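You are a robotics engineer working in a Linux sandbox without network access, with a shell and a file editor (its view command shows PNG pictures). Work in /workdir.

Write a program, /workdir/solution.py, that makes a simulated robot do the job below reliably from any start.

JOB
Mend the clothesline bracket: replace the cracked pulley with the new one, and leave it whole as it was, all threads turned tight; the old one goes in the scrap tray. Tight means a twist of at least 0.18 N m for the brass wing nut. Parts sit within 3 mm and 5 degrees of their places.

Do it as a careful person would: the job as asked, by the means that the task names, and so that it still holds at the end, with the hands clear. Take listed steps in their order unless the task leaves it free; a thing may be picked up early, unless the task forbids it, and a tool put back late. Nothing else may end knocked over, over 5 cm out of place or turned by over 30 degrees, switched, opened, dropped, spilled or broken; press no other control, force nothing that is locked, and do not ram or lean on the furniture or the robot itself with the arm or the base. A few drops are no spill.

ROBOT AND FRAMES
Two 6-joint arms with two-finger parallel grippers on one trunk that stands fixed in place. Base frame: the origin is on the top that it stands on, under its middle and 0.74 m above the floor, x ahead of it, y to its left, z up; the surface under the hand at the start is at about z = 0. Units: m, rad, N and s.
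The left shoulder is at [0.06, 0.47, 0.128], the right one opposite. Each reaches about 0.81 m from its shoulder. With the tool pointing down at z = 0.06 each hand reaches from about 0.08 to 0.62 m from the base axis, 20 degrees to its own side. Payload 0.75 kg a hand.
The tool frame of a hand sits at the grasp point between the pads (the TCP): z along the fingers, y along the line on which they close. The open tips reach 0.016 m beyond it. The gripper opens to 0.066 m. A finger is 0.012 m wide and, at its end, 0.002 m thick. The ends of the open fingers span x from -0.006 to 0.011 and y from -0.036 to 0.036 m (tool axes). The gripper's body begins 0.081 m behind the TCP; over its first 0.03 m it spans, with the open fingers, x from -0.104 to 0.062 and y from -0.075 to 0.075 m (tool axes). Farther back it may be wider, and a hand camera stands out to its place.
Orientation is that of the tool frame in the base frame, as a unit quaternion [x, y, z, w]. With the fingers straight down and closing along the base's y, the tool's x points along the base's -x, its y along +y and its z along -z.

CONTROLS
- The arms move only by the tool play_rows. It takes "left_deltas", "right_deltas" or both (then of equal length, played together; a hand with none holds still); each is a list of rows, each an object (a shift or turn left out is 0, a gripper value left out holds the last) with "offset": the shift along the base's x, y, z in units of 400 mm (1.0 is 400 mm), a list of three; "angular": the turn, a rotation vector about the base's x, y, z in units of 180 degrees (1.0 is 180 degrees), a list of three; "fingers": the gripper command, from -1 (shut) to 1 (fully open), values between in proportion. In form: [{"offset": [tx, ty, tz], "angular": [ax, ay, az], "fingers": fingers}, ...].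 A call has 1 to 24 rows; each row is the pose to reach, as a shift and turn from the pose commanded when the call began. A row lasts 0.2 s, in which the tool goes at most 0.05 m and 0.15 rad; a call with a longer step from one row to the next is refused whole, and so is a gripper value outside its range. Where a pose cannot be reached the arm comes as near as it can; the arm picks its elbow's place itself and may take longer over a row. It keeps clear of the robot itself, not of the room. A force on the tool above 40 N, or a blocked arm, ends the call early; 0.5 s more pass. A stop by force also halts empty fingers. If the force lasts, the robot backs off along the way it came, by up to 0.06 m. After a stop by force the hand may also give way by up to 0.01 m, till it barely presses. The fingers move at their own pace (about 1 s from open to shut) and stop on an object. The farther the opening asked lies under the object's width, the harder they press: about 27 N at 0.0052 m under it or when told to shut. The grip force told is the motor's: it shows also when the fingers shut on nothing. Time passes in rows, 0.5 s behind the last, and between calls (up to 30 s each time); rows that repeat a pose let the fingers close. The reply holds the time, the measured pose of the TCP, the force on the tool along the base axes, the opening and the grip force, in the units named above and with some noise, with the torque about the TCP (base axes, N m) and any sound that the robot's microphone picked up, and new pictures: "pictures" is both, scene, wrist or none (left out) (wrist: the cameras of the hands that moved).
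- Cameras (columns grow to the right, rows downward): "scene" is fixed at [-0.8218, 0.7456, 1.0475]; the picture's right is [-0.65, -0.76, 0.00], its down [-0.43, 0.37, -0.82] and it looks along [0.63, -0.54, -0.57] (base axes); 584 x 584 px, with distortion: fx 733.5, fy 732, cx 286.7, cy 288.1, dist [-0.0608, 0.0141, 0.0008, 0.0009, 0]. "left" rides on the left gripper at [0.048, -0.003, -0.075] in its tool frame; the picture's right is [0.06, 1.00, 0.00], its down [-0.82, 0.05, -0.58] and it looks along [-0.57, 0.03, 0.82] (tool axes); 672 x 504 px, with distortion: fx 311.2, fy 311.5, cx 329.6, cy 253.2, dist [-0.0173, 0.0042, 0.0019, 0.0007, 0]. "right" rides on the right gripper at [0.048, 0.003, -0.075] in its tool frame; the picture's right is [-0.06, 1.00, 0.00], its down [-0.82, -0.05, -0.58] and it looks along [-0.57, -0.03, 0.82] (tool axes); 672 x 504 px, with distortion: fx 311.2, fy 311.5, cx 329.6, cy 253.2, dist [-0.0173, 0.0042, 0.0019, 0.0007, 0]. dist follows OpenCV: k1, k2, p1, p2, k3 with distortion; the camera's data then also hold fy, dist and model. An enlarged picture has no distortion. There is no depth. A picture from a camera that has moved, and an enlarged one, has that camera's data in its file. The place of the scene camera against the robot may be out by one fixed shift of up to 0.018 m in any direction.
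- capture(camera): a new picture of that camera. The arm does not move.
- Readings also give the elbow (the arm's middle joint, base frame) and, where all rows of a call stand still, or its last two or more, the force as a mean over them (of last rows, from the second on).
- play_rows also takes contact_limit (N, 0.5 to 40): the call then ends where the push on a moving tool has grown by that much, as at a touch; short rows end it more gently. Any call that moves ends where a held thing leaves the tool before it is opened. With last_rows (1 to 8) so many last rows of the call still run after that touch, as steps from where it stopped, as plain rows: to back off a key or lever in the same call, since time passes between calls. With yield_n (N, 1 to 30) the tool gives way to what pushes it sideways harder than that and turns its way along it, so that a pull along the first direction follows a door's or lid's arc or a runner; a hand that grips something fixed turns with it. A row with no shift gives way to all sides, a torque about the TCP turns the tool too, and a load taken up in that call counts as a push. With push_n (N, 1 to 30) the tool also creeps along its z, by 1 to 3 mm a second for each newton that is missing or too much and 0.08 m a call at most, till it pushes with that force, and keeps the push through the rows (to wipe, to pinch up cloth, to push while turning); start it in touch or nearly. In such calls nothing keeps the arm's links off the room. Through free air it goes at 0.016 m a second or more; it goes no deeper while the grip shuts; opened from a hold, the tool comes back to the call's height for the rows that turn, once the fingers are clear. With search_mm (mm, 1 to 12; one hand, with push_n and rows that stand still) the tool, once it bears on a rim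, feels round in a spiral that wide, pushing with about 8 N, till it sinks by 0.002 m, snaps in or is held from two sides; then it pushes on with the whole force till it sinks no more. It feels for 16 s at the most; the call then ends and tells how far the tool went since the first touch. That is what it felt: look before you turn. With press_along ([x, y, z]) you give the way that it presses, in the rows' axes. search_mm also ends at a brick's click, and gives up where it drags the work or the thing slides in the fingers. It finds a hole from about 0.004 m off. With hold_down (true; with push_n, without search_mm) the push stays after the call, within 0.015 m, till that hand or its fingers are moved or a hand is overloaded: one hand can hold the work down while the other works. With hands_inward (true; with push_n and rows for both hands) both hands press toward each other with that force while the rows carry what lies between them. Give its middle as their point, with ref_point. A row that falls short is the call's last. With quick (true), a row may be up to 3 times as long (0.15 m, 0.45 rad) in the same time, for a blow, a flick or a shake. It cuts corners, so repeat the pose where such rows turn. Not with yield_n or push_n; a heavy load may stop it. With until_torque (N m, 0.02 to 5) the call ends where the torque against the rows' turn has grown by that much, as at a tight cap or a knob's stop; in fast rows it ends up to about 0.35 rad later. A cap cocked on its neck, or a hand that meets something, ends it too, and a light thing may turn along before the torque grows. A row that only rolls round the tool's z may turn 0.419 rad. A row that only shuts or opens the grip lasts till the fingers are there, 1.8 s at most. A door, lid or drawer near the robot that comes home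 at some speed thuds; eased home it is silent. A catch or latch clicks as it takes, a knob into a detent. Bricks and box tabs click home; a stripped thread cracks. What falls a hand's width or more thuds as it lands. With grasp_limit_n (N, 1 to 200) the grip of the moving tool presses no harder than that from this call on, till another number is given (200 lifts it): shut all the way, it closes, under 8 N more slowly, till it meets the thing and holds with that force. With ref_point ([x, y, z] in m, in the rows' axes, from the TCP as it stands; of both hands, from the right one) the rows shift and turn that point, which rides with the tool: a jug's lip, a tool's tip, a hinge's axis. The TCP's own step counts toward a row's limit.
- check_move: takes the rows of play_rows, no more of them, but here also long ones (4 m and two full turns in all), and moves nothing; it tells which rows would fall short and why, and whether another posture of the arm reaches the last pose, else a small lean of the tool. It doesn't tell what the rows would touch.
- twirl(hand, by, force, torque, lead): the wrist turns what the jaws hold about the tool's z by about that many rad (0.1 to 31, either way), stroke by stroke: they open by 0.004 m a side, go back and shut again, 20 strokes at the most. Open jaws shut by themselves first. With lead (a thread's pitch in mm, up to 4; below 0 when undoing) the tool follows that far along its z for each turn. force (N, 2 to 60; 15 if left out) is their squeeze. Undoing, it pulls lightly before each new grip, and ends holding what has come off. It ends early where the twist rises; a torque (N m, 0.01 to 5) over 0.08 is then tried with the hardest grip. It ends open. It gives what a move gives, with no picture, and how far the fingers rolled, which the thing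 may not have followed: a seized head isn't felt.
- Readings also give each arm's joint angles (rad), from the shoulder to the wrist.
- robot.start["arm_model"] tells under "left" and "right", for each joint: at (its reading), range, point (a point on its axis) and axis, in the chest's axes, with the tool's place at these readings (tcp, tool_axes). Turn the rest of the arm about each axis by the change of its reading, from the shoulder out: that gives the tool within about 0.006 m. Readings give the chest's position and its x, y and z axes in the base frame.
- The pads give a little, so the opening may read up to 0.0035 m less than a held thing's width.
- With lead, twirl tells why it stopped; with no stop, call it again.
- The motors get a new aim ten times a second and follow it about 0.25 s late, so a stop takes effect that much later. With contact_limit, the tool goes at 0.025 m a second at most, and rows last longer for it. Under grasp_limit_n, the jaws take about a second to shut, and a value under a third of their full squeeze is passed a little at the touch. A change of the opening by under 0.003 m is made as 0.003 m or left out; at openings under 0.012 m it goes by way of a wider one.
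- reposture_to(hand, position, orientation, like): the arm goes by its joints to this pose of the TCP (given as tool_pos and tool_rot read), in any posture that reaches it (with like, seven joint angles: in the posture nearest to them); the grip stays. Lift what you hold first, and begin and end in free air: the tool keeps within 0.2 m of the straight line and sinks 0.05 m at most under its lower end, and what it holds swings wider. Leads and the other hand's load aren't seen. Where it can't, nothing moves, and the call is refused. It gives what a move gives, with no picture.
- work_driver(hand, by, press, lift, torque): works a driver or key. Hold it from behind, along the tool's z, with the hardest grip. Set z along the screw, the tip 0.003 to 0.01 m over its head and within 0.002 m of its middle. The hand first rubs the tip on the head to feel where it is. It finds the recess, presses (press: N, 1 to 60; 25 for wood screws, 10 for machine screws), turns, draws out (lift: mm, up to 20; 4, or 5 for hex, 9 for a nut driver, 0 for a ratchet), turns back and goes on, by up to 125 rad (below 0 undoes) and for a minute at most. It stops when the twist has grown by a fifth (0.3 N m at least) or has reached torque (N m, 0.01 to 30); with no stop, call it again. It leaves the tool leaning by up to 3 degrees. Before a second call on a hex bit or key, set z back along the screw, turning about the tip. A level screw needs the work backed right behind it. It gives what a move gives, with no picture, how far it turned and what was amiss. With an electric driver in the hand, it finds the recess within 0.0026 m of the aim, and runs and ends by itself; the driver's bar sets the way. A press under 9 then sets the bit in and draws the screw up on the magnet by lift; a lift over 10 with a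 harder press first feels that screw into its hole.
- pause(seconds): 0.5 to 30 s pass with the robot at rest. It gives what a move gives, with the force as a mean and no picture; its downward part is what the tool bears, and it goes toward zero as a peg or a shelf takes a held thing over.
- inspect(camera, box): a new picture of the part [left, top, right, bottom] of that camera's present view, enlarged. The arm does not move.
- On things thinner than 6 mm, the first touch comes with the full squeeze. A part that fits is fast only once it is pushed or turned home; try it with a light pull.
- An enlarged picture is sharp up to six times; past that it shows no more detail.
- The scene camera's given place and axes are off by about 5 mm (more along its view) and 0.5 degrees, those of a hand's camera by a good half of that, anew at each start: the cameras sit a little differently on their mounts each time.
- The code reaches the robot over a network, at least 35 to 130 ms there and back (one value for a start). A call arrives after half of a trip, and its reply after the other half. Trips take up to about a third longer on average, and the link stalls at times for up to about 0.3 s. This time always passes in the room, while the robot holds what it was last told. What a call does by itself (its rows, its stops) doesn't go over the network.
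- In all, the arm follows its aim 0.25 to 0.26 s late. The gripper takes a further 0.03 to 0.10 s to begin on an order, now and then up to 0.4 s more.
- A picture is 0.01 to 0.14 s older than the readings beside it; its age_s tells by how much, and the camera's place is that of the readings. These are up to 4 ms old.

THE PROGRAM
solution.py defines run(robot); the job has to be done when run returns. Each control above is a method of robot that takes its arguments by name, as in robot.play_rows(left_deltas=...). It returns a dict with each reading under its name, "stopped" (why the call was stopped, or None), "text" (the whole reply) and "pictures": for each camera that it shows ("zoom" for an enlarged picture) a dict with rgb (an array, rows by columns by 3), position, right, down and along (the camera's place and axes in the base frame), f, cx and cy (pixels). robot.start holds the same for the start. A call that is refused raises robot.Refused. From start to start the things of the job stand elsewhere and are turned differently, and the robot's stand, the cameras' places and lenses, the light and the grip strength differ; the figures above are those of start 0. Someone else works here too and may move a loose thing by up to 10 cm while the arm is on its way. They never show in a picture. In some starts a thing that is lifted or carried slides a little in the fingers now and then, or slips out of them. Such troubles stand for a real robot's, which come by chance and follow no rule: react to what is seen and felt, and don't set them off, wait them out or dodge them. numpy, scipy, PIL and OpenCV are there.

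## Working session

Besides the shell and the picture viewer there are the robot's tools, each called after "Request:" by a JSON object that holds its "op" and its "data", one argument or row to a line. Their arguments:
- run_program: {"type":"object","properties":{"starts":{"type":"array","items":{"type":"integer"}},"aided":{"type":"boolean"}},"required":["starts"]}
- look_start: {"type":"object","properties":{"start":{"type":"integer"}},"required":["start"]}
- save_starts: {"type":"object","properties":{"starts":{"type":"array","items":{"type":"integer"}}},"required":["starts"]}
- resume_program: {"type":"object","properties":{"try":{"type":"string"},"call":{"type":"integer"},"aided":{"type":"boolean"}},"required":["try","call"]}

Start 0 reads:
time: 0.0
left_tool_pos: [0.286, 0.0402, 0.256]
left_tool_rot: [0.004, 1.0, 0.01, -0.006]
left_force: [-0.3, 0.2, -0.2]
left_torque: [0.01, 0.0, 0.04]
left_width: 0.066
left_grip_force: 0.1
left_joint angles: [1.086, 0.555, 0.0, 0.663, 0.002, 1.948, 1.079]
left_elbow: [0.1571, 0.2851, 0.352]
right_tool_pos: [0.2968, -0.1919, 0.2574]
right_tool_rot: [-0.004, 1.0, -0.007, -0.007]
right_force: [0.9, 0.1, 0.0]
right_torque: [-0.01, 0.0, 0.01]
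right_width: 0.066
right_grip_force: 0.1
right_joint angles: [0.864, 0.037, 0.0, 1.428, 0.002, 1.696, 0.857]
right_elbow: [0.106, -0.4161, 0.4261]
chest position: [0.0001, 0.0001, 0.1282]
chest axes: [[1.0, 0.0, 0.0], [0.0, 1.0, 0.0], [0.0, 0.0, 1.0]]
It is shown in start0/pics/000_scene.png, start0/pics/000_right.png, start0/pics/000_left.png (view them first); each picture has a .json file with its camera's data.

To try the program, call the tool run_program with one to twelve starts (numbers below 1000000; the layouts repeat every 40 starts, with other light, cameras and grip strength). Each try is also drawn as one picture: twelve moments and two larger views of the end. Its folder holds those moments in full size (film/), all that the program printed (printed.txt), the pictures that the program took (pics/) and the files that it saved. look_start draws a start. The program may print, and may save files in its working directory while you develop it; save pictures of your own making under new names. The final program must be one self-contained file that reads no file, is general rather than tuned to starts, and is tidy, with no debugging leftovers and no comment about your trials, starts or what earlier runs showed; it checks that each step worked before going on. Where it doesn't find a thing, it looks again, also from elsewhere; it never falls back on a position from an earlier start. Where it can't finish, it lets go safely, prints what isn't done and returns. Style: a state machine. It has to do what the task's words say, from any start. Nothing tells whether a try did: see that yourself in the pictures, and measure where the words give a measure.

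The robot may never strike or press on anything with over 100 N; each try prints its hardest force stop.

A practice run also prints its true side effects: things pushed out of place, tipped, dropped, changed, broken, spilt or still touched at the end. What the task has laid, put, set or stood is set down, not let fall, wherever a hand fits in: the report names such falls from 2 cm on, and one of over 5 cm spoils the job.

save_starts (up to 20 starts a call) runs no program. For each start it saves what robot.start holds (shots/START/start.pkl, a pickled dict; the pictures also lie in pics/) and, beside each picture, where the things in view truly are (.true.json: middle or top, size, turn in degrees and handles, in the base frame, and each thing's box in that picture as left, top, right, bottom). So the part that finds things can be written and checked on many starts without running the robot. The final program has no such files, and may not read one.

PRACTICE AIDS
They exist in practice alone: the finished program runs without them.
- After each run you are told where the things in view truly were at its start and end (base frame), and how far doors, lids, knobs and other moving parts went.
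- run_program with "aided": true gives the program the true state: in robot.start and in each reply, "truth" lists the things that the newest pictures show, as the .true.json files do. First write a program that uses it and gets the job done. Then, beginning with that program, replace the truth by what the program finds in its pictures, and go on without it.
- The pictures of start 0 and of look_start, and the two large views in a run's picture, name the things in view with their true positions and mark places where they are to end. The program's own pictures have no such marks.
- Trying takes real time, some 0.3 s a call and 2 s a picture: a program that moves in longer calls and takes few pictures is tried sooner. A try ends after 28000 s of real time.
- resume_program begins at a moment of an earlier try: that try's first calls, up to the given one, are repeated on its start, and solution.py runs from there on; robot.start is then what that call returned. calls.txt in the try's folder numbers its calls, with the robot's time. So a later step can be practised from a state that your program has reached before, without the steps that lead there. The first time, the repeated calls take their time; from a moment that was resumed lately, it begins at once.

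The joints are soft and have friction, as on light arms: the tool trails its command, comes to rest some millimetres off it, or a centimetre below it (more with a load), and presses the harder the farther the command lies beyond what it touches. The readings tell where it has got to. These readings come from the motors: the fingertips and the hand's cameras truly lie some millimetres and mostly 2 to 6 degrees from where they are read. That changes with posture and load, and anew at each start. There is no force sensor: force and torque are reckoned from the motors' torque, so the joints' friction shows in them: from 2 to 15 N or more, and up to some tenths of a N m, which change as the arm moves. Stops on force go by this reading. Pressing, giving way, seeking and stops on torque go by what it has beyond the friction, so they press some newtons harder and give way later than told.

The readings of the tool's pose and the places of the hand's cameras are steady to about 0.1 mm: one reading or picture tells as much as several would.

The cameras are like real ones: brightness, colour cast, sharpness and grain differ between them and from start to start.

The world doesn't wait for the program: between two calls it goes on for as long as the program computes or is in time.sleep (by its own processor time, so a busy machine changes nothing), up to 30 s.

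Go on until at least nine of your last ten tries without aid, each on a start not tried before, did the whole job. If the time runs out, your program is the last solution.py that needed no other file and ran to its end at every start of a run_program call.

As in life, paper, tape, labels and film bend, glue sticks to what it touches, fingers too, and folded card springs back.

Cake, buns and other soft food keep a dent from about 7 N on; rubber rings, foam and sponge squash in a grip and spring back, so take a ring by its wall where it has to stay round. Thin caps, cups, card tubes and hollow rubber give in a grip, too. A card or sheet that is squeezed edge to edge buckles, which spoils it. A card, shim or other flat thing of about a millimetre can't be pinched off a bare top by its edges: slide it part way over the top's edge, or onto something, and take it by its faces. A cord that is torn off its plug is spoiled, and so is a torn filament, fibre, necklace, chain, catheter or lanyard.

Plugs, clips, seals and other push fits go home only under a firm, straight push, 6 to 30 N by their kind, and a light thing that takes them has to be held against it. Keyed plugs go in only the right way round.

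```bash
cd /workdir; ls -laR . | head -50; cat start0/pics/*.json; nproc; free -g; python3 -c "import cv2, scipy, numpy; print(cv2.__version__, scipy.__version__, numpy.__version__)"; pip list 2>/dev/null
```

```text
.:
total 16
drwxr-xr-x  4 agent agent 4096 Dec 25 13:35 .
drwxr-xr-x 22 root  root  4096 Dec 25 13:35 ..
drwxr-xr-x  2 agent agent 4096 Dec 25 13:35 pics
drwxr-xr-x  3 agent agent 4096 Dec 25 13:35 start0

./pics:
total 8
drwxr-xr-x 2 agent agent 4096 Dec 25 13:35 .
drwxr-xr-x 4 agent agent 4096 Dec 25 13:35 ..

./start0:
total 12
drwxr-xr-x 3 agent agent 4096 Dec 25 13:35 .
drwxr-xr-x 4 agent agent 4096 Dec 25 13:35 ..
drwxr-xr-x 2 agent agent 4096 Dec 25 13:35 pics

./start0/pics:
total 1352
drwxr-xr-x 2 agent agent   4096 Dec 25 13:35 .
drwxr-xr-x 3 agent agent   4096 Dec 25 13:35 ..
-rw-r--r-- 1 agent agent    274 Jan  1  1970 000_left.json
-rw-r--r-- 1 agent agent 397099 Jan  1  1970 000_left.png
-rw-r--r-- 1 agent agent    278 Jan  1  1970 000_right.json
-rw-r--r-- 1 agent agent 439135 Jan  1  1970 000_right.png
-rw-r--r-- 1 agent agent    277 Jan  1  1970 000_scene.json
-rw-r--r-- 1 agent agent 523085 Jan  1  1970 000_scene.png
{"position": [0.2386, 0.0358, 0.3315], "right": [-0.0527, 0.9984, 0.0196], "down": [0.8236, 0.0324, 0.5663], "along": [0.5648, 0.046, -0.824], "f": 311.2, "cx": 329.6, "cy": 253.2, "fy": 311.5, "dist": [-0.0173, 0.0042, 0.0019, 0.0007, 0], "model": "radial", "age_s": 0.077}{"position": [0.2496, -0.1879, 0.3321], "right": [0.0519, 0.9985, -0.0152], "down": [0.8248, -0.0343, 0.5644], "along": [0.563, -0.0419, -0.8254], "f": 311.2, "cx": 329.6, "cy": 253.2, "fy": 311.5, "dist": [-0.0173, 0.0042, 0.0019, 0.0007, 0], "model": "radial", "age_s": 0.072}{"position": [-0.8218, 0.7456, 1.0475], "right": [-0.6505, -0.7595, 0.0], "down":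 [-0.4299, 0.3682, -0.8244], "along": [0.6261, -0.5363, -0.566], "f": 733.5, "cx": 286.7, "cy": 288.1, "fy": 732.0, "dist": [-0.0608, 0.0141, 0.0008, 0.0009, 0], "model": "radial", "age_s": 0.081}2
               total        used        free      shared  buff/cache   available
Mem:               3           0           3           0           0           3
Swap:              0           0           0
4.12.0 1.16.1 2.3.5
```

View /workdir/start0/pics/000_scene.png

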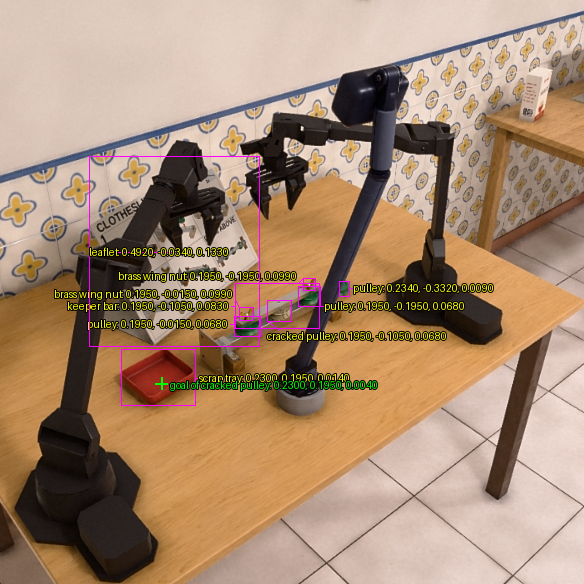

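View /workdir/start0/pics/000_right.png

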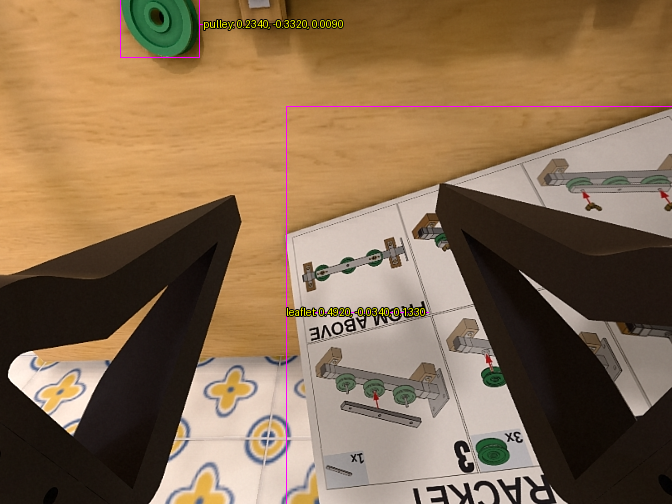

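View /workdir/start0/pics/000_left.png

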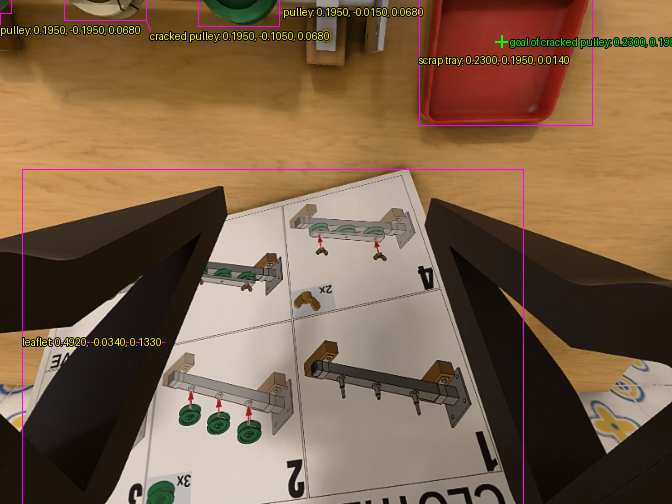

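Request:
{"op": "save_starts", "data": {
  "starts": [0,1,2,3,4,5,6,7,8,9,10,11,12,13,14,15,16,17,18,19]
}}

```text
shots/0: start.pkl, pics/000_scene.true.json, pics/000_right.true.json, pics/000_left.true.json
shots/1: start.pkl, pics/000_scene.true.json, pics/000_right.true.json, pics/000_left.true.json
shots/2: start.pkl, pics/000_scene.true.json, pics/000_right.true.json, pics/000_left.true.json
shots/3: start.pkl, pics/000_scene.true.json, pics/000_right.true.json, pics/000_left.true.json
shots/4: start.pkl, pics/000_scene.true.json, pics/000_right.true.json, pics/000_left.true.json
shots/5: start.pkl, pics/000_scene.true.json, pics/000_right.true.json, pics/000_left.true.json
shots/6: start.pkl, pics/000_scene.true.json, pics/000_right.true.json, pics/000_left.true.json
shots/7: start.pkl, pics/000_scene.true.json, pics/000_right.true.json, pics/000_left.true.json
shots/8: start.pkl, pics/000_scene.true.json, pics/000_right.true.json, pics/000_left.true.json
shots/9: start.pkl, pics/000_scene.true.json, pics/000_right.true.json, pics/000_left.true.json
shots/10: start.pkl, pics/000_scene.true.json, pics/000_right.true.json, pics/000_left.true.json
shots/11: start.pkl, pics/000_scene.true.json, pics/000_right.true.json, pics/000_left.true.json
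shots/12: start.pkl, pics/000_scene.true.json, pics/000_right.true.json, pics/000_left.true.json
shots/13: start.pkl, pics/000_scene.true.json, pics/000_right.true.json, pics/000_left.true.json
shots/14: start.pkl, pics/000_scene.true.json, pics/000_right.true.json, pics/000_left.true.json
shots/15: start.pkl, pics/000_scene.true.json, pics/000_right.true.json, pics/000_left.true.json
shots/16: start.pkl, pics/000_scene.true.json, pics/000_right.true.json, pics/000_left.true.json
shots/17: start.pkl, pics/000_scene.true.json, pics/000_right.true.json, pics/000_left.true.json
shots/18: start.pkl, pics/000_scene.true.json, pics/000_right.true.json, pics/000_left.true.json
shots/19: start.pkl, pics/000_scene.true.json, pics/000_right.true.json, pics/000_left.true.json
```

```bash
cd /workdir; ls -R shots/0; for f in shots/0/pics/*.true.json; do echo $f; cat $f; echo; done; python3 -c "
import pickle
s=pickle.load(open('shots/0/start.pkl','rb'))
for k,v in s.items():
    if k=='pictures':
        for c,p in v.items(): print(c,{a:(b if a!='rgb' else b.shape) for a,b in p.items()})
    else: print(k,repr(v))
"
```

```text
shots/0:
pics
start.pkl

shots/0/pics:
000_left.json
000_left.png
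000_left.true.json
000_right.json
000_right.png
000_right.true.json
000_scene.json
000_scene.png
000_scene.true.json
shots/0/pics/000_left.true.json
{"time_s": 0.0, "things": [{"name": "pulley", "centre": [0.195, -0.015, 0.068], "size": [0.056, 0.056, 0.018], "yaw": -90.0, "tilt": 0, "foot_top_z": [0.059, 0.077], "box": [198, -6, 279, 26]}, {"name": "pulley", "centre": [0.234, -0.332, 0.009], "size": [0.056, 0.056, 0.018], "yaw": -114.0, "tilt": 0, "foot_top_z": [0.0, 0.018]}, {"name": "pulley", "centre": [0.195, -0.195, 0.068], "size": [0.056, 0.056, 0.018], "yaw": -90.0, "tilt": 0, "foot_top_z": [0.059, 0.077], "box": [-12, -4, 11, 13]}, {"name": "keeper bar", "centre": [0.195, -0.105, 0.083], "size": [0.224, 0.024, 0.01], "yaw": -90.0, "tilt": 0, "foot_top_z": [0.078, 0.088]}, {"name": "brass wing nut", "centre": [0.195, -0.015, 0.099], "size": [0.036, 0.014, 0.021], "yaw": -90.0, "tilt": 0, "foot_top_z": [0.088, 0.109]}, {"name": "brass wing nut", "centre": [0.195, -0.195, 0.099], "size": [0.036, 0.014, 0.021], "yaw": -90.0, "tilt": 0, "foot_top_z": [0.088, 0.109]}, {"name": "cracked pulley", "centre": [0.195, -0.105, 0.068], "size": [0.056, 0.056, 0.018], "yaw": -90.0, "tilt": 0, "foot_top_z": [0.059, 0.077], "box": [64, -5, 146, 20]}, {"name": "scrap tray", "top": [0.23, 0.195, 0.004], "size": [0.108, 0.098], "yaw": -86.0}, {"name": "leaflet", "centre": [0.492, -0.034, 0.133], "size": [0.42, 0.193, 0.265], "yaw": -73.0, "tilt": 0, "foot_top_z": [0.0, 0.265], "box": [22, 169, 523, 515]}, {"name": "scrap tray", "centre": [0.23, 0.195, 0.014], "size": [0.12, 0.11, 0.028], "yaw": -86.0, "tilt": 0, "foot_top_z": [0.0, 0.028], "box": [419, -6, 592, 125]}]}
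shots/0/pics/000_right.true.json
{"time_s": 0.0, "things": [{"name": "pulley", "centre": [0.195, -0.015, 0.068], "size": [0.056, 0.056, 0.018], "yaw": -90.0, "tilt": 0, "foot_top_z": [0.059, 0.077]}, {"name": "pulley", "centre": [0.234, -0.332, 0.009], "size": [0.056, 0.056, 0.018], "yaw": -114.0, "tilt": 0, "foot_top_z": [0.0, 0.018], "box": [120, -6, 199, 57]}, {"name": "pulley", "centre": [0.195, -0.195, 0.068], "size": [0.056, 0.056, 0.018], "yaw": -90.0, "tilt": 0, "foot_top_z": [0.059, 0.077]}, {"name": "keeper bar", "centre": [0.195, -0.105, 0.083], "size": [0.224, 0.024, 0.01], "yaw": -90.0, "tilt": 0, "foot_top_z": [0.078, 0.088]}, {"name": "brass wing nut", "centre": [0.195, -0.015, 0.099], "size": [0.036, 0.014, 0.021], "yaw": -90.0, "tilt": 0, "foot_top_z": [0.088, 0.109]}, {"name": "brass wing nut", "centre": [0.195, -0.195, 0.099], "size": [0.036, 0.014, 0.021], "yaw": -90.0, "tilt": 0, "foot_top_z": [0.088, 0.109]}, {"name": "cracked pulley", "centre": [0.195, -0.105, 0.068], "size": [0.056, 0.056, 0.018], "yaw": -90.0, "tilt": 0, "foot_top_z": [0.059, 0.077]}, {"name": "scrap tray", "top": [0.23, 0.195, 0.004], "size": [0.108, 0.098], "yaw": -86.0}, {"name": "leaflet", "centre": [0.492, -0.034, 0.133], "size": [0.42, 0.193, 0.265], "yaw": -73.0, "tilt": 0, "foot_top_z": [0.0, 0.265], "box": [286, 106, 676, 515]}, {"name": "scrap tray", "centre": [0.23, 0.195, 0.014], "size": [0.12, 0.11, 0.028], "yaw": -86.0, "tilt": 0, "foot_top_z": [0.0, 0.028]}]}
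shots/0/pics/000_scene.true.json
{"time_s": 0.0, "things": [{"name": "pulley", "centre": [0.195, -0.015, 0.068], "size": [0.056, 0.056, 0.018], "yaw": -90.0, "tilt": 0, "foot_top_z": [0.059, 0.077], "box": [234, 316, 260, 336]}, {"name": "pulley", "centre": [0.234, -0.332, 0.009], "size": [0.056, 0.056, 0.018], "yaw": -114.0, "tilt": 0, "foot_top_z": [0.0, 0.018], "box": [339, 281, 349, 296]}, {"name": "pulley", "centre": [0.195, -0.195, 0.068], "size": [0.056, 0.056, 0.018], "yaw": -90.0, "tilt": 0, "foot_top_z": [0.059, 0.077], "box": [298, 286, 320, 306]}, {"name": "keeper bar", "centre": [0.195, -0.105, 0.083], "size": [0.224, 0.024, 0.01], "yaw": -90.0, "tilt": 0, "foot_top_z": [0.078, 0.088], "box": [235, 283, 319, 328]}, {"name": "brass wing nut", "centre": [0.195, -0.015, 0.099], "size": [0.036, 0.014, 0.021], "yaw": -90.0, "tilt": 0, "foot_top_z": [0.088, 0.109], "box": [239, 307, 253, 320]}, {"name": "brass wing nut", "centre": [0.195, -0.195, 0.099], "size": [0.036, 0.014, 0.021], "yaw": -90.0, "tilt": 0, "foot_top_z": [0.088, 0.109], "box": [303, 278, 315, 290]}, {"name": "cracked pulley", "centre": [0.195, -0.105, 0.068], "size": [0.056, 0.056, 0.018], "yaw": -90.0, "tilt": 0, "foot_top_z": [0.059, 0.077], "box": [267, 300, 291, 321]}, {"name": "scrap tray", "top": [0.23, 0.195, 0.004], "size": [0.108, 0.098], "yaw": -86.0}, {"name": "leaflet", "centre": [0.492, -0.034, 0.133], "size": [0.42, 0.193, 0.265], "yaw": -73.0, "tilt": 0, "foot_top_z": [0.0, 0.265], "box": [89, 156, 259, 346]}, {"name": "scrap tray", "centre": [0.23, 0.195, 0.014], "size": [0.12, 0.11, 0.028], "yaw": -86.0, "tilt": 0, "foot_top_z": [0.0, 0.028], "box": [121, 349, 195, 405]}]}
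stopped None
text 'time: 0.0\nleft_tool_pos: [0.286, 0.0402, 0.256]\nleft_tool_rot: [0.004, 1.0, 0.01, -0.006]\nleft_force: [-0.3, 0.2, -0.2]\nleft_torque: [0.01, 0.0, 0.04]\nleft_width: 0.066\nleft_grip_force: 0.1\nleft_joint angles: [1.086, 0.555, 0.0, 0.663, 0.002, 1.948, 1.079]\nleft_elbow: [0.1571, 0.2851, 0.352]\nright_tool_pos: [0.2968, -0.1919, 0.2574]\nright_tool_rot: [-0.004, 1.0, -0.007, -0.007]\nright_force: [0.9, 0.1, 0.0]\nright_torque: [-0.01, 0.0, 0.01]\nright_width: 0.066\nright_grip_force: 0.1\nright_joint angles: [0.864, 0.037, 0.0, 1.428, 0.002, 1.696, 0.857]\nright_elbow: [0.106, -0.4161, 0.4261]\nchest position: [0.0001, 0.0001, 0.1282]\nchest axes: [[1.0, 0.0, 0.0], [0.0, 1.0, 0.0], [0.0, 0.0, 1.0]]'
time 0.0
left_tool_pos [0.286, 0.0402, 0.256]
left_tool_rot [0.004, 1.0, 0.01, -0.006]
left_force [-0.3, 0.2, -0.2]
left_torque [0.01, 0.0, 0.04]
left_width 0.066
left_grip_force 0.1
left_joint angles [1.086, 0.555, 0.0, 0.663, 0.002, 1.948, 1.079]
left_elbow [0.1571, 0.2851, 0.352]
right_tool_pos [0.2968, -0.1919, 0.2574]
right_tool_rot [-0.004, 1.0, -0.007, -0.007]
right_force [0.9, 0.1, 0.0]
right_torque [-0.01, 0.0, 0.01]
right_width 0.066
right_grip_force 0.1
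right_joint angles [0.864, 0.037, 0.0, 1.428, 0.002, 1.696, 0.857]
right_elbow [0.106, -0.4161, 0.4261]
chest position [0.0001, 0.0001, 0.1282]
chest axes [[1.0, 0.0, 0.0], [0.0, 1.0, 0.0], [0.0, 0.0, 1.0]]
scene {'position': array([-0.8218,  0.7456,  1.0475]), 'right': array([-0.6505, -0.7595,  0.    ]), 'down': array([-0.4299,  0.3682, -0.8244]), 'along': array([ 0.6261, -0.5363, -0.566 ]), 'f': 733.5, 'cx': 286.7, 'cy': 288.1, 'fy': 732.0, 'dist': array([-0.0608,  0.0141,  0.0008,  0.0009,  0.    ]), 'model': 'radial', 'age_s': 0.081, 'rgb': (584, 584, 3)}
right {'position': array([ 0.2496, -0.1879,  0.3321]), 'right': array([ 0.0519,  0.9985, -0.0152]), 'down': array([ 0.8248, -0.0343,  0.5644]), 'along': array([ 0.563 , -0.0419, -0.8254]), 'f': 311.2, 'cx': 329.6, 'cy': 253.2, 'fy': 311.5, 'dist': array([-0.0173,  0.0042,  0.0019,  0.0007,  0.    ]), 'model': 'radial', 'age_s': 0.072, 'rgb': (504, 672, 3)}
left {'position': array([0.2386, 0.0358, 0.3315]), 'right': array([-0.0527,  0.9984,  0.0196]), 'down': array([0.8236, 0.0324, 0.5663]), 'along': array([ 0.5648,  0.046 , -0.824 ]), 'f': 311.2, 'cx': 329.6, 'cy': 253.2, 'fy': 311.5, 'dist': array([-0.0173,  0.0042,  0.0019,  0.0007,  0.    ]), 'model': 'radial', 'age_s': 0.077, 'rgb': (504, 672, 3)}
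arm_model {'left': {'at': [1.08647, 0.55449, 0.0, 0.66323, 0.00192, 1.94726, 1.07879], 'range': [[-3.05433, 3.05433], [-1.81514, 1.22173], [0.0, 0.0], [0.03491, 3.10669], [-3.05433, 3.05433], [-1.8326, 2.19911], [-3.05433, 3.05433]], 'point': [[0.06, 0.47, -0.048], [0.06, 0.47, 0.0], [0.06, 0.47, 0.0], [0.1571, 0.2854, 0.2237], [0.2445, 0.1193, 0.2929], [0.2882, 0.0363, 0.3275], [0.2869, 0.0384, 0.2228]], 'axis': [[0.0, 0.0, -1.0], [0.885, 0.4656, 0.0], [0.0, 0.0, 0.0], [0.885, 0.4656, 0.0], [-0.4369, 0.8304, -0.3458], [0.8853, 0.4651, -0.0018], [0.0124, -0.0199, 0.9997]], 'slides': [False, False, False, False, False, False, False], 'tcp': [0.2858, 0.0403, 0.1278], 'tool_axes': [[-0.9999, 0.0075, 0.0118], [0.0077, 0.9998, 0.0198], [-0.0116, 0.0199, -0.9997]]}, 'right': {'at': [0.86429, 0.03718, 0.0, 1.4282, 0.00227, 1.69594, 0.85643], 'range': [[-3.05433, 3.05433], [-1.81514, 1.22173], [0.0, 0.0], [0.03491, 3.10669], [-3.05433, 3.05433], [-1.8326, 2.19911], [-3.05433, 3.05433]], 'point': [[0.06, -0.47, -0.048], [0.06, -0.47, 0.0], [0.06, -0.47, 0.0], [0.1059, -0.4162, 0.2976], [0.235, -0.265, 0.3186], [0.2995, -0.1893, 0.3292], [0.298, -0.1907, 0.2244]], 'axis': [[0.0, 0.0, 1.0], [-0.7607, 0.6491, 0.0], [0.0, 0.0, 0.0], [-0.7607, 0.6491, 0.0], [0.6455, 0.7565, 0.1052], [-0.7608, 0.649, 0.0023], [-0.0146, -0.0136, -0.9998]], 'slides': [False, False, False, False, False, False, False], 'tcp': [0.2967, -0.192, 0.1295], 'tool_axes': [[-0.9999, -0.0072, 0.0139], [-0.0074, 0.9999, -0.0135], [-0.0138, -0.0136, -0.9998]]}}
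```

Request:
{"op": "save_starts", "data": {
  "starts": [20,21,22,23,24,25,26,27,28,29,30,31,32,33,34,35,36,37,38,39]
}}

```text
shots/20: start.pkl, pics/000_scene.true.json, pics/000_right.true.json, pics/000_left.true.json
shots/21: start.pkl, pics/000_scene.true.json, pics/000_right.true.json, pics/000_left.true.json
shots/22: start.pkl, pics/000_scene.true.json, pics/000_right.true.json, pics/000_left.true.json
shots/23: start.pkl, pics/000_scene.true.json, pics/000_right.true.json, pics/000_left.true.json
shots/24: start.pkl, pics/000_scene.true.json, pics/000_right.true.json, pics/000_left.true.json
shots/25: start.pkl, pics/000_scene.true.json, pics/000_right.true.json, pics/000_left.true.json
shots/26: start.pkl, pics/000_scene.true.json, pics/000_right.true.json, pics/000_left.true.json
shots/27: start.pkl, pics/000_scene.true.json, pics/000_right.true.json, pics/000_left.true.json
shots/28: start.pkl, pics/000_scene.true.json, pics/000_right.true.json, pics/000_left.true.json
shots/29: start.pkl, pics/000_scene.true.json, pics/000_right.true.json, pics/000_left.true.json
shots/30: start.pkl, pics/000_scene.true.json, pics/000_right.true.json, pics/000_left.true.json
shots/31: start.pkl, pics/000_scene.true.json, pics/000_right.true.json, pics/000_left.true.json
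shots/32: start.pkl, pics/000_scene.true.json, pics/000_right.true.json, pics/000_left.true.json
shots/33: start.pkl, pics/000_scene.true.json, pics/000_right.true.json, pics/000_left.true.json
shots/34: start.pkl, pics/000_scene.true.json, pics/000_right.true.json, pics/000_left.true.json
shots/35: start.pkl, pics/000_scene.true.json, pics/000_right.true.json, pics/000_left.true.json
shots/36: start.pkl, pics/000_scene.true.json, pics/000_right.true.json, pics/000_left.true.json
shots/37: start.pkl, pics/000_scene.true.json, pics/000_right.true.json, pics/000_left.true.json
shots/38: start.pkl, pics/000_scene.true.json, pics/000_right.true.json, pics/000_left.true.json
shots/39: start.pkl, pics/000_scene.true.json, pics/000_right.true.json, pics/000_left.true.json
```

```bash
cd /workdir; python3 -c "
import json,pickle
for i in range(40):
    t=json.load(open(f'shots/{i}/pics/000_scene.true.json'))['things']
    s=pickle.load(open(f'shots/{i}/start.pkl','rb'))
    print(i, 'L',s['left_tool_pos'],'R',s['right_tool_pos'], 'cam',s['pictures']['scene']['position'], s['arm_model']['left']['point'][0], s['chest position'])
    for x in t:
        if 'centre' in x: print('    ',x['name'],x['centre'],x['size'],x['yaw'])
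" | head -150
python3 -c "
import cv2,numpy as np
for k in range(4):
    ims=[cv2.imread(f'/workdir/shots/{i}/pics/000_scene.png') for i in range(k*12,min(40,k*12+12))]
    ims=[cv2.resize(i,(480,480),interpolation=cv2.INTER_AREA) for i in ims]
    while len(ims)<12: ims.append(np.zeros_like(ims[0]))
    cv2.imwrite(f'/workdir/pics/m{k}.png',np.vstack([np.hstack(ims[j*4:j*4+4]) for j in range(3)]))
"
```

```text
0 L [0.286, 0.0402, 0.256] R [0.2968, -0.1919, 0.2574] cam [-0.8218  0.7456  1.0475] [0.06, 0.47, -0.048] [0.0001, 0.0001, 0.1282]
     pulley [0.195, -0.015, 0.068] [0.056, 0.056, 0.018] -90.0
     pulley [0.234, -0.332, 0.009] [0.056, 0.056, 0.018] -114.0
     pulley [0.195, -0.195, 0.068] [0.056, 0.056, 0.018] -90.0
     keeper bar [0.195, -0.105, 0.083] [0.224, 0.024, 0.01] -90.0
     brass wing nut [0.195, -0.015, 0.099] [0.036, 0.014, 0.021] -90.0
     brass wing nut [0.195, -0.195, 0.099] [0.036, 0.014, 0.021] -90.0
     cracked pulley [0.195, -0.105, 0.068] [0.056, 0.056, 0.018] -90.0
     leaflet [0.492, -0.034, 0.133] [0.42, 0.193, 0.265] -73.0
     scrap tray [0.23, 0.195, 0.014] [0.12, 0.11, 0.028] -86.0
1 L [0.3397, 0.0963, 0.2559] R [0.2924, -0.1988, 0.2869] cam [-0.0505 -0.0025  1.0023] [0.06, 0.47, -0.048] [0.0001, -0.0, 0.1278]
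     pulley [0.195, -0.015, 0.068] [0.056, 0.056, 0.018] -90.0
     pulley [0.233, -0.379, 0.009] [0.056, 0.056, 0.018] 146.0
     pulley [0.195, -0.195, 0.068] [0.056, 0.056, 0.018] -90.0
     keeper bar [0.195, -0.105, 0.083] [0.224, 0.024, 0.01] -90.0
     brass wing nut [0.195, -0.015, 0.099] [0.036, 0.014, 0.021] -90.0
     brass wing nut [0.195, -0.195, 0.099] [0.036, 0.014, 0.021] -90.0
     cracked pulley [0.195, -0.105, 0.068] [0.056, 0.056, 0.018] -90.0
     leaflet [0.453, -0.192, 0.133] [0.42, 0.193, 0.265] -96.0
     scrap tray [0.23, 0.195, 0.014] [0.12, 0.11, 0.028] -86.0
2 L [0.2863, 0.0328, 0.2558] R [0.2886, -0.2047, 0.2911] cam [-0.0887 -0.2934  0.962 ] [0.06, 0.47, -0.048] [-0.0001, -0.0, 0.128]
     pulley [0.195, -0.015, 0.068] [0.056, 0.056, 0.018] -90.0
     pulley [0.179, -0.377, 0.009] [0.056, 0.056, 0.018] 133.0
     pulley [0.195, -0.195, 0.068] [0.056, 0.056, 0.018] -90.0
     keeper bar [0.195, -0.105, 0.083] [0.224, 0.024, 0.01] -90.0
     brass wing nut [0.195, -0.015, 0.099] [0.036, 0.014, 0.021] -90.0
     brass wing nut [0.195, -0.195, 0.099] [0.036, 0.014, 0.021] -90.0
     cracked pulley [0.195, -0.105, 0.068] [0.056, 0.056, 0.018] -90.0
     leaflet [0.419, -0.163, 0.133] [0.42, 0.193, 0.265] -83.0
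     scrap tray [0.23, 0.195, 0.014] [0.12, 0.11, 0.028] -86.0
3 L [0.3241, 0.1409, 0.2568] R [0.3124, -0.1636, 0.2573] cam [0.4148 0.0839 0.9891] [0.06, 0.47, -0.048] [0.0001, -0.0, 0.1279]
     pulley [0.155, -0.035, 0.068] [0.056, 0.056, 0.018] 90.0
     pulley [0.235, 0.372, 0.009] [0.056, 0.056, 0.018] 14.0
     pulley [0.155, 0.145, 0.068] [0.056, 0.056, 0.018] 90.0
     keeper bar [0.155, 0.055, 0.083] [0.224, 0.024, 0.01] 90.0
     brass wing nut [0.155, -0.035, 0.099] [0.036, 0.014, 0.021] 90.0
     brass wing nut [0.155, 0.145, 0.099] [0.036, 0.014, 0.021] 90.0
     cracked pulley [0.155, 0.055, 0.068] [0.056, 0.056, 0.018] 90.0
     scrap tray [0.12, -0.245, 0.014] [0.12, 0.11, 0.028] 94.0
4 L [0.33, 0.1257, 0.2562] R [0.3037, -0.1802, 0.2579] cam [0.5438 0.6924 0.4753] [0.06, 0.47, -0.048] [0.0, 0.0001, 0.128]
     pulley [0.105, -0.035, 0.068] [0.056, 0.056, 0.018] 90.0
     pulley [0.22, 0.351, 0.009] [0.056, 0.056, 0.018] -81.0
     pulley [0.105, 0.145, 0.068] [0.056, 0.056, 0.018] 90.0
     keeper bar [0.105, 0.055, 0.083] [0.224, 0.024, 0.01] 90.0
     brass wing nut [0.105, -0.035, 0.099] [0.036, 0.014, 0.021] 90.0
     brass wing nut [0.105, 0.145, 0.099] [0.036, 0.014, 0.021] 90.0
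     cracked pulley [0.105, 0.055, 0.068] [0.056, 0.056, 0.018] 90.0
     scrap tray [0.07, -0.245, 0.014] [0.12, 0.11, 0.028] 94.0
5 L [0.286, 0.038, 0.2559] R [0.2987, -0.1887, 0.2576] cam [-0.2046 -0.5478  0.6686] [0.06, 0.47, -0.048] [0.0001, 0.0001, 0.128]
     pulley [0.195, -0.015, 0.068] [0.056, 0.056, 0.018] -90.0
     pulley [0.312, -0.244, 0.009] [0.056, 0.056, 0.018] 135.0
     pulley [0.195, -0.195, 0.068] [0.056, 0.056, 0.018] -90.0
     keeper bar [0.195, -0.105, 0.083] [0.224, 0.024, 0.01] -90.0
     brass wing nut [0.195, -0.015, 0.099] [0.036, 0.014, 0.021] -90.0
     brass wing nut [0.195, -0.195, 0.099] [0.036, 0.014, 0.021] -90.0
     cracked pulley [0.195, -0.105, 0.068] [0.056, 0.056, 0.018] -90.0
     leaflet [0.487, 0.026, 0.133] [0.42, 0.193, 0.265] -85.0
     scrap tray [0.23, 0.195, 0.014] [0.12, 0.11, 0.028] -86.0
6 L [0.342, 0.088, 0.256] R [0.3652, -0.2954, 0.258] cam [-0.0602  0.1187  0.9374] [0.06, 0.47, -0.048] [-0.0001, -0.0001, 0.128]
     pulley [0.195, -0.015, 0.068] [0.056, 0.056, 0.018] -90.0
     pulley [0.128, -0.328, 0.009] [0.056, 0.056, 0.018] 130.0
     pulley [0.195, -0.195, 0.068] [0.056, 0.056, 0.018] -90.0
     keeper bar [0.195, -0.105, 0.083] [0.224, 0.024, 0.01] -90.0
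     brass wing nut [0.195, -0.015, 0.099] [0.036, 0.014, 0.021] -90.0
     brass wing nut [0.195, -0.195, 0.099] [0.036, 0.014, 0.021] -90.0
     cracked pulley [0.195, -0.105, 0.068] [0.056, 0.056, 0.018] -90.0
     scrap tray [0.23, 0.195, 0.014] [0.12, 0.11, 0.028] -86.0
     leaflet [0.563, -0.062, 0.133] [0.42, 0.193, 0.265] -97.0
7 L [0.2853, 0.0452, 0.277] R [0.3025, -0.1818, 0.2577] cam [0.0624 0.1335 0.9993] [0.06, 0.47, -0.048] [0.0, -0.0, 0.1278]
     pulley [0.195, -0.015, 0.068] [0.056, 0.056, 0.018] -90.0
     pulley [0.171, -0.364, 0.009] [0.056, 0.056, 0.018] 41.0
     pulley [0.195, -0.195, 0.068] [0.056, 0.056, 0.018] -90.0
     keeper bar [0.195, -0.105, 0.083] [0.224, 0.024, 0.01] -90.0
     brass wing nut [0.195, -0.015, 0.099] [0.036, 0.014, 0.021] -90.0
     brass wing nut [0.195, -0.195, 0.099] [0.036, 0.014, 0.021] -90.0
     cracked pulley [0.195, -0.105, 0.068] [0.056, 0.056, 0.018] -90.0
     leaflet [0.52, -0.047, 0.133] [0.42, 0.193, 0.265] -106.0
     scrap tray [0.23, 0.195, 0.014] [0.12, 0.11, 0.028] -86.0
8 L [0.3391, 0.0973, 0.256] R [0.309, -0.1719, 0.2971] cam [-0.1144 -0.1095  0.9733] [0.06, 0.47, -0.048] [-0.0001, -0.0, 0.1282]
     pulley [0.195, -0.015, 0.068] [0.056, 0.056, 0.018] -90.0
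     pulley [0.068, -0.257, 0.009] [0.056, 0.056, 0.018] 135.0
     pulley [0.195, -0.195, 0.068] [0.056, 0.056, 0.018] -90.0
     keeper bar [0.195, -0.105, 0.083] [0.224, 0.024, 0.01] -90.0
     brass wing nut [0.195, -0.015, 0.099] [0.036, 0.014, 0.021] -90.0
     brass wing nut [0.195, -0.195, 0.099] [0.036, 0.014, 0.021] -90.0
     cracked pulley [0.195, -0.105, 0.068] [0.056, 0.056, 0.018] -90.0
     leaflet [0.432, -0.155, 0.133] [0.42, 0.193, 0.265] -69.0
     scrap tray [0.23, 0.195, 0.014] [0.12, 0.11, 0.028] -86.0
9 L [0.2773, 0.0815, 0.2851] R [0.3885, -0.3129, 0.258] cam [-0.0582 -0.2248  0.9838] [0.06, 0.47, -0.048] [-0.0, 0.0001, 0.1279]
     pulley [0.195, -0.015, 0.068] [0.056, 0.056, 0.018] -90.0
     pulley [0.099, -0.153, 0.009] [0.056, 0.056, 0.018] 137.0
     pulley [0.195, -0.195, 0.068] [0.056, 0.056, 0.018] -90.0
     keeper bar [0.195, -0.105, 0.083] [0.224, 0.024, 0.01] -90.0
     brass wing nut [0.195, -0.015, 0.099] [0.036, 0.014, 0.021] -90.0
     brass wing nut [0.195, -0.195, 0.099] [0.036, 0.014, 0.021] -90.0
     cracked pulley [0.195, -0.105, 0.068] [0.056, 0.056, 0.018] -90.0
     leaflet [0.491, -0.16, 0.133] [0.42, 0.193, 0.265] -71.0
     scrap tray [0.23, 0.195, 0.014] [0.12, 0.11, 0.028] -86.0
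10 L [0.2855, 0.0381, 0.2554] R [0.3437, -0.2382, 0.2582] cam [-0.6283  0.8     0.3686] [0.06, 0.47, -0.048] [-0.0, -0.0002, 0.1279]
     pulley [0.195, -0.015, 0.068] [0.056, 0.056, 0.018] -90.0
     pulley [0.272, -0.18, 0.009] [0.056, 0.056, 0.018] -10.0
     pulley [0.195, -0.195, 0.068] [0.056, 0.056, 0.018] -90.0
     keeper bar [0.195, -0.105, 0.083] [0.224, 0.024, 0.01] -90.0
     brass wing nut [0.195, -0.015, 0.099] [0.036, 0.014, 0.021] -90.0
     brass wing nut [0.195, -0.195, 0.099] [0.036, 0.014, 0.021] -90.0
     cracked pulley [0.195, -0.105, 0.068] [0.056, 0.056, 0.018] -90.0
     leaflet [0.463, -0.092, 0.133] [0.42, 0.193, 0.265] -82.0
     scrap tray [0.23, 0.195, 0.014] [0.12, 0.11, 0.028] -86.0
11 L [0.3374, 0.1025, 0.2554] R [0.2967, -0.1927, 0.2576] cam [-0.0963 -0.1361  1.0078] [0.06, 0.47, -0.048] [-0.0001, 0.0001, 0.1279]
     pulley [0.195, -0.015, 0.068] [0.056, 0.056, 0.018] -90.0
     pulley [0.153, -0.347, 0.009] [0.056, 0.056, 0.018] -72.0
     pulley [0.195, -0.195, 0.068] [0.056, 0.056, 0.018] -90.0
     keeper bar [0.195, -0.105, 0.083] [0.224, 0.024, 0.01] -90.0
     brass wing nut [0.195, -0.015, 0.099] [0.036, 0.014, 0.021] -90.0
     brass wing nut [0.195, -0.195, 0.099] [0.036, 0.014, 0.021] -90.0
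     cracked pulley [0.195, -0.105, 0.068] [0.056, 0.056, 0.018] -90.0
     leaflet [0.44, -0.229, 0.133] [0.42, 0.193, 0.265] -81.0
     scrap tray [0.23, 0.195, 0.014] [0.12, 0.11, 0.028] -86.0
12 L [0.3302, 0.1265, 0.2569] R [0.3441, -0.2368, 0.258] cam [ 0.0473 -0.0998  1.0015] [0.06, 0.47, -0.048] [-0.0001, 0.0, 0.128]
     pulley [0.295, -0.015, 0.068] [0.056, 0.056, 0.018] -90.0
     pulley [0.263, -0.407, 0.009] [0.056, 0.056, 0.018] -49.0
     pulley [0.295, -0.195, 0.068] [0.056, 0.056, 0.018] -90.0
     keeper bar [0.295, -0.105, 0.083] [0.224, 0.024, 0.01] -90.0
     brass wing nut [0.295, -0.015, 0.099] [0.036, 0.014, 0.021] -90.0
     brass wing nut [0.295, -0.195, 0.099] [0.036, 0.014, 0.021] -90.0
     cracked pulley [0.295, -0.105, 0.068] [0.056, 0.056, 0.018] -90.0
     scrap tray [0.33, 0.195, 0.014] [0.12, 0.11, 0.028] -86.0
     leaflet [0.593, -0.068, 0.133] [0.42, 0.193, 0.265] -82.0
13 L [0.3356, 0.3638, 0.2588] R [0.3004, -0.4702, 0.3241] cam [ 0.3189 -0.0341  1.1031] [0.06, 0.47, -0.048] [0.0, 0.0002, 0.1279]
     pulley [0.155, 0.015, 0.068] [0.056, 0.056, 0.018] 90.0
     pulley [0.01, 0.338, 0.009] [0.056, 0.056, 0.018] 63.0
     pulley [0.155, 0.195, 0.068] [0.056, 0.056, 0.018] 90.0
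     keeper bar [0.155, 0.105, 0.083] [0.224, 0.024, 0.01] 90.0
     brass wing nut [0.155, 0.015, 0.099] [0.036, 0.014, 0.021] 90.0
     brass wing nut [0.155, 0.195, 0.099] [0.036, 0.014, 0.021] 90.0
     cracked pulley [0.155, 0.105, 0.068] [0.056, 0.056, 0.018] 90.0
     scrap tray [0.173, 0.037, 0.014] [0.12, 0.11, 0.028] -14.0
14 L [0.3444, 0.0802, 0.2563] R [0.306, -0.176, 0.2571] cam [-0.0735 -0.1137  0.9829] [0.06, 0.47, -0.048] [0.0, 0.0, 0.1279]
     pulley [0.195, -0.015, 0.068] [0.056, 0.056, 0.018] -90.0
     pulley [0.293, -0.192, 0.009] [0.056, 0.056, 0.018] -73.0
     pulley [0.195, -0.195, 0.068] [0.056, 0.056, 0.018] -90.0
     keeper bar [0.195, -0.105, 0.083] [0.224, 0.024, 0.01] -90.0
     brass wing nut [0.195, -0.015, 0.099] [0.036, 0.014, 0.021] -90.0
     brass wing nut [0.195, -0.195, 0.099] [0.036, 0.014, 0.021] -90.0
     cracked pulley [0.195, -0.105, 0.068] [0.056, 0.056, 0.018] -90.0
     leaflet [0.493, -0.128, 0.133] [0.42, 0.193, 0.265] -75.0
     scrap tray [0.23, 0.195, 0.014] [0.12, 0.11, 0.028] -86.0
15 L [0.2766, 0.2211, 0.3121] R [0.3454, -0.0652, 0.2555] cam [ 0.4044 -0.0634  0.9632] [0.06, 0.47, -0.048] [0.0, -0.0, 0.128]
     pulley [0.205, 0.015, 0.068] [0.056, 0.056, 0.018] 90.0
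     pulley [0.16, 0.034, 0.009] [0.056, 0.056, 0.018] -82.0Traceback (most recent call last):
  File "<string>", line 8, in <module>
    if 'centre' in x: print('    ',x['name'],x['centre'],x['size'],x['yaw'])
                      ~~~~~^^^^^^^^^^^^^^^^^^^^^^^^^^^^^^^^^^^^^^^^^^^^^^^^^
BrokenPipeError: [Errno 32] Broken pipe
```

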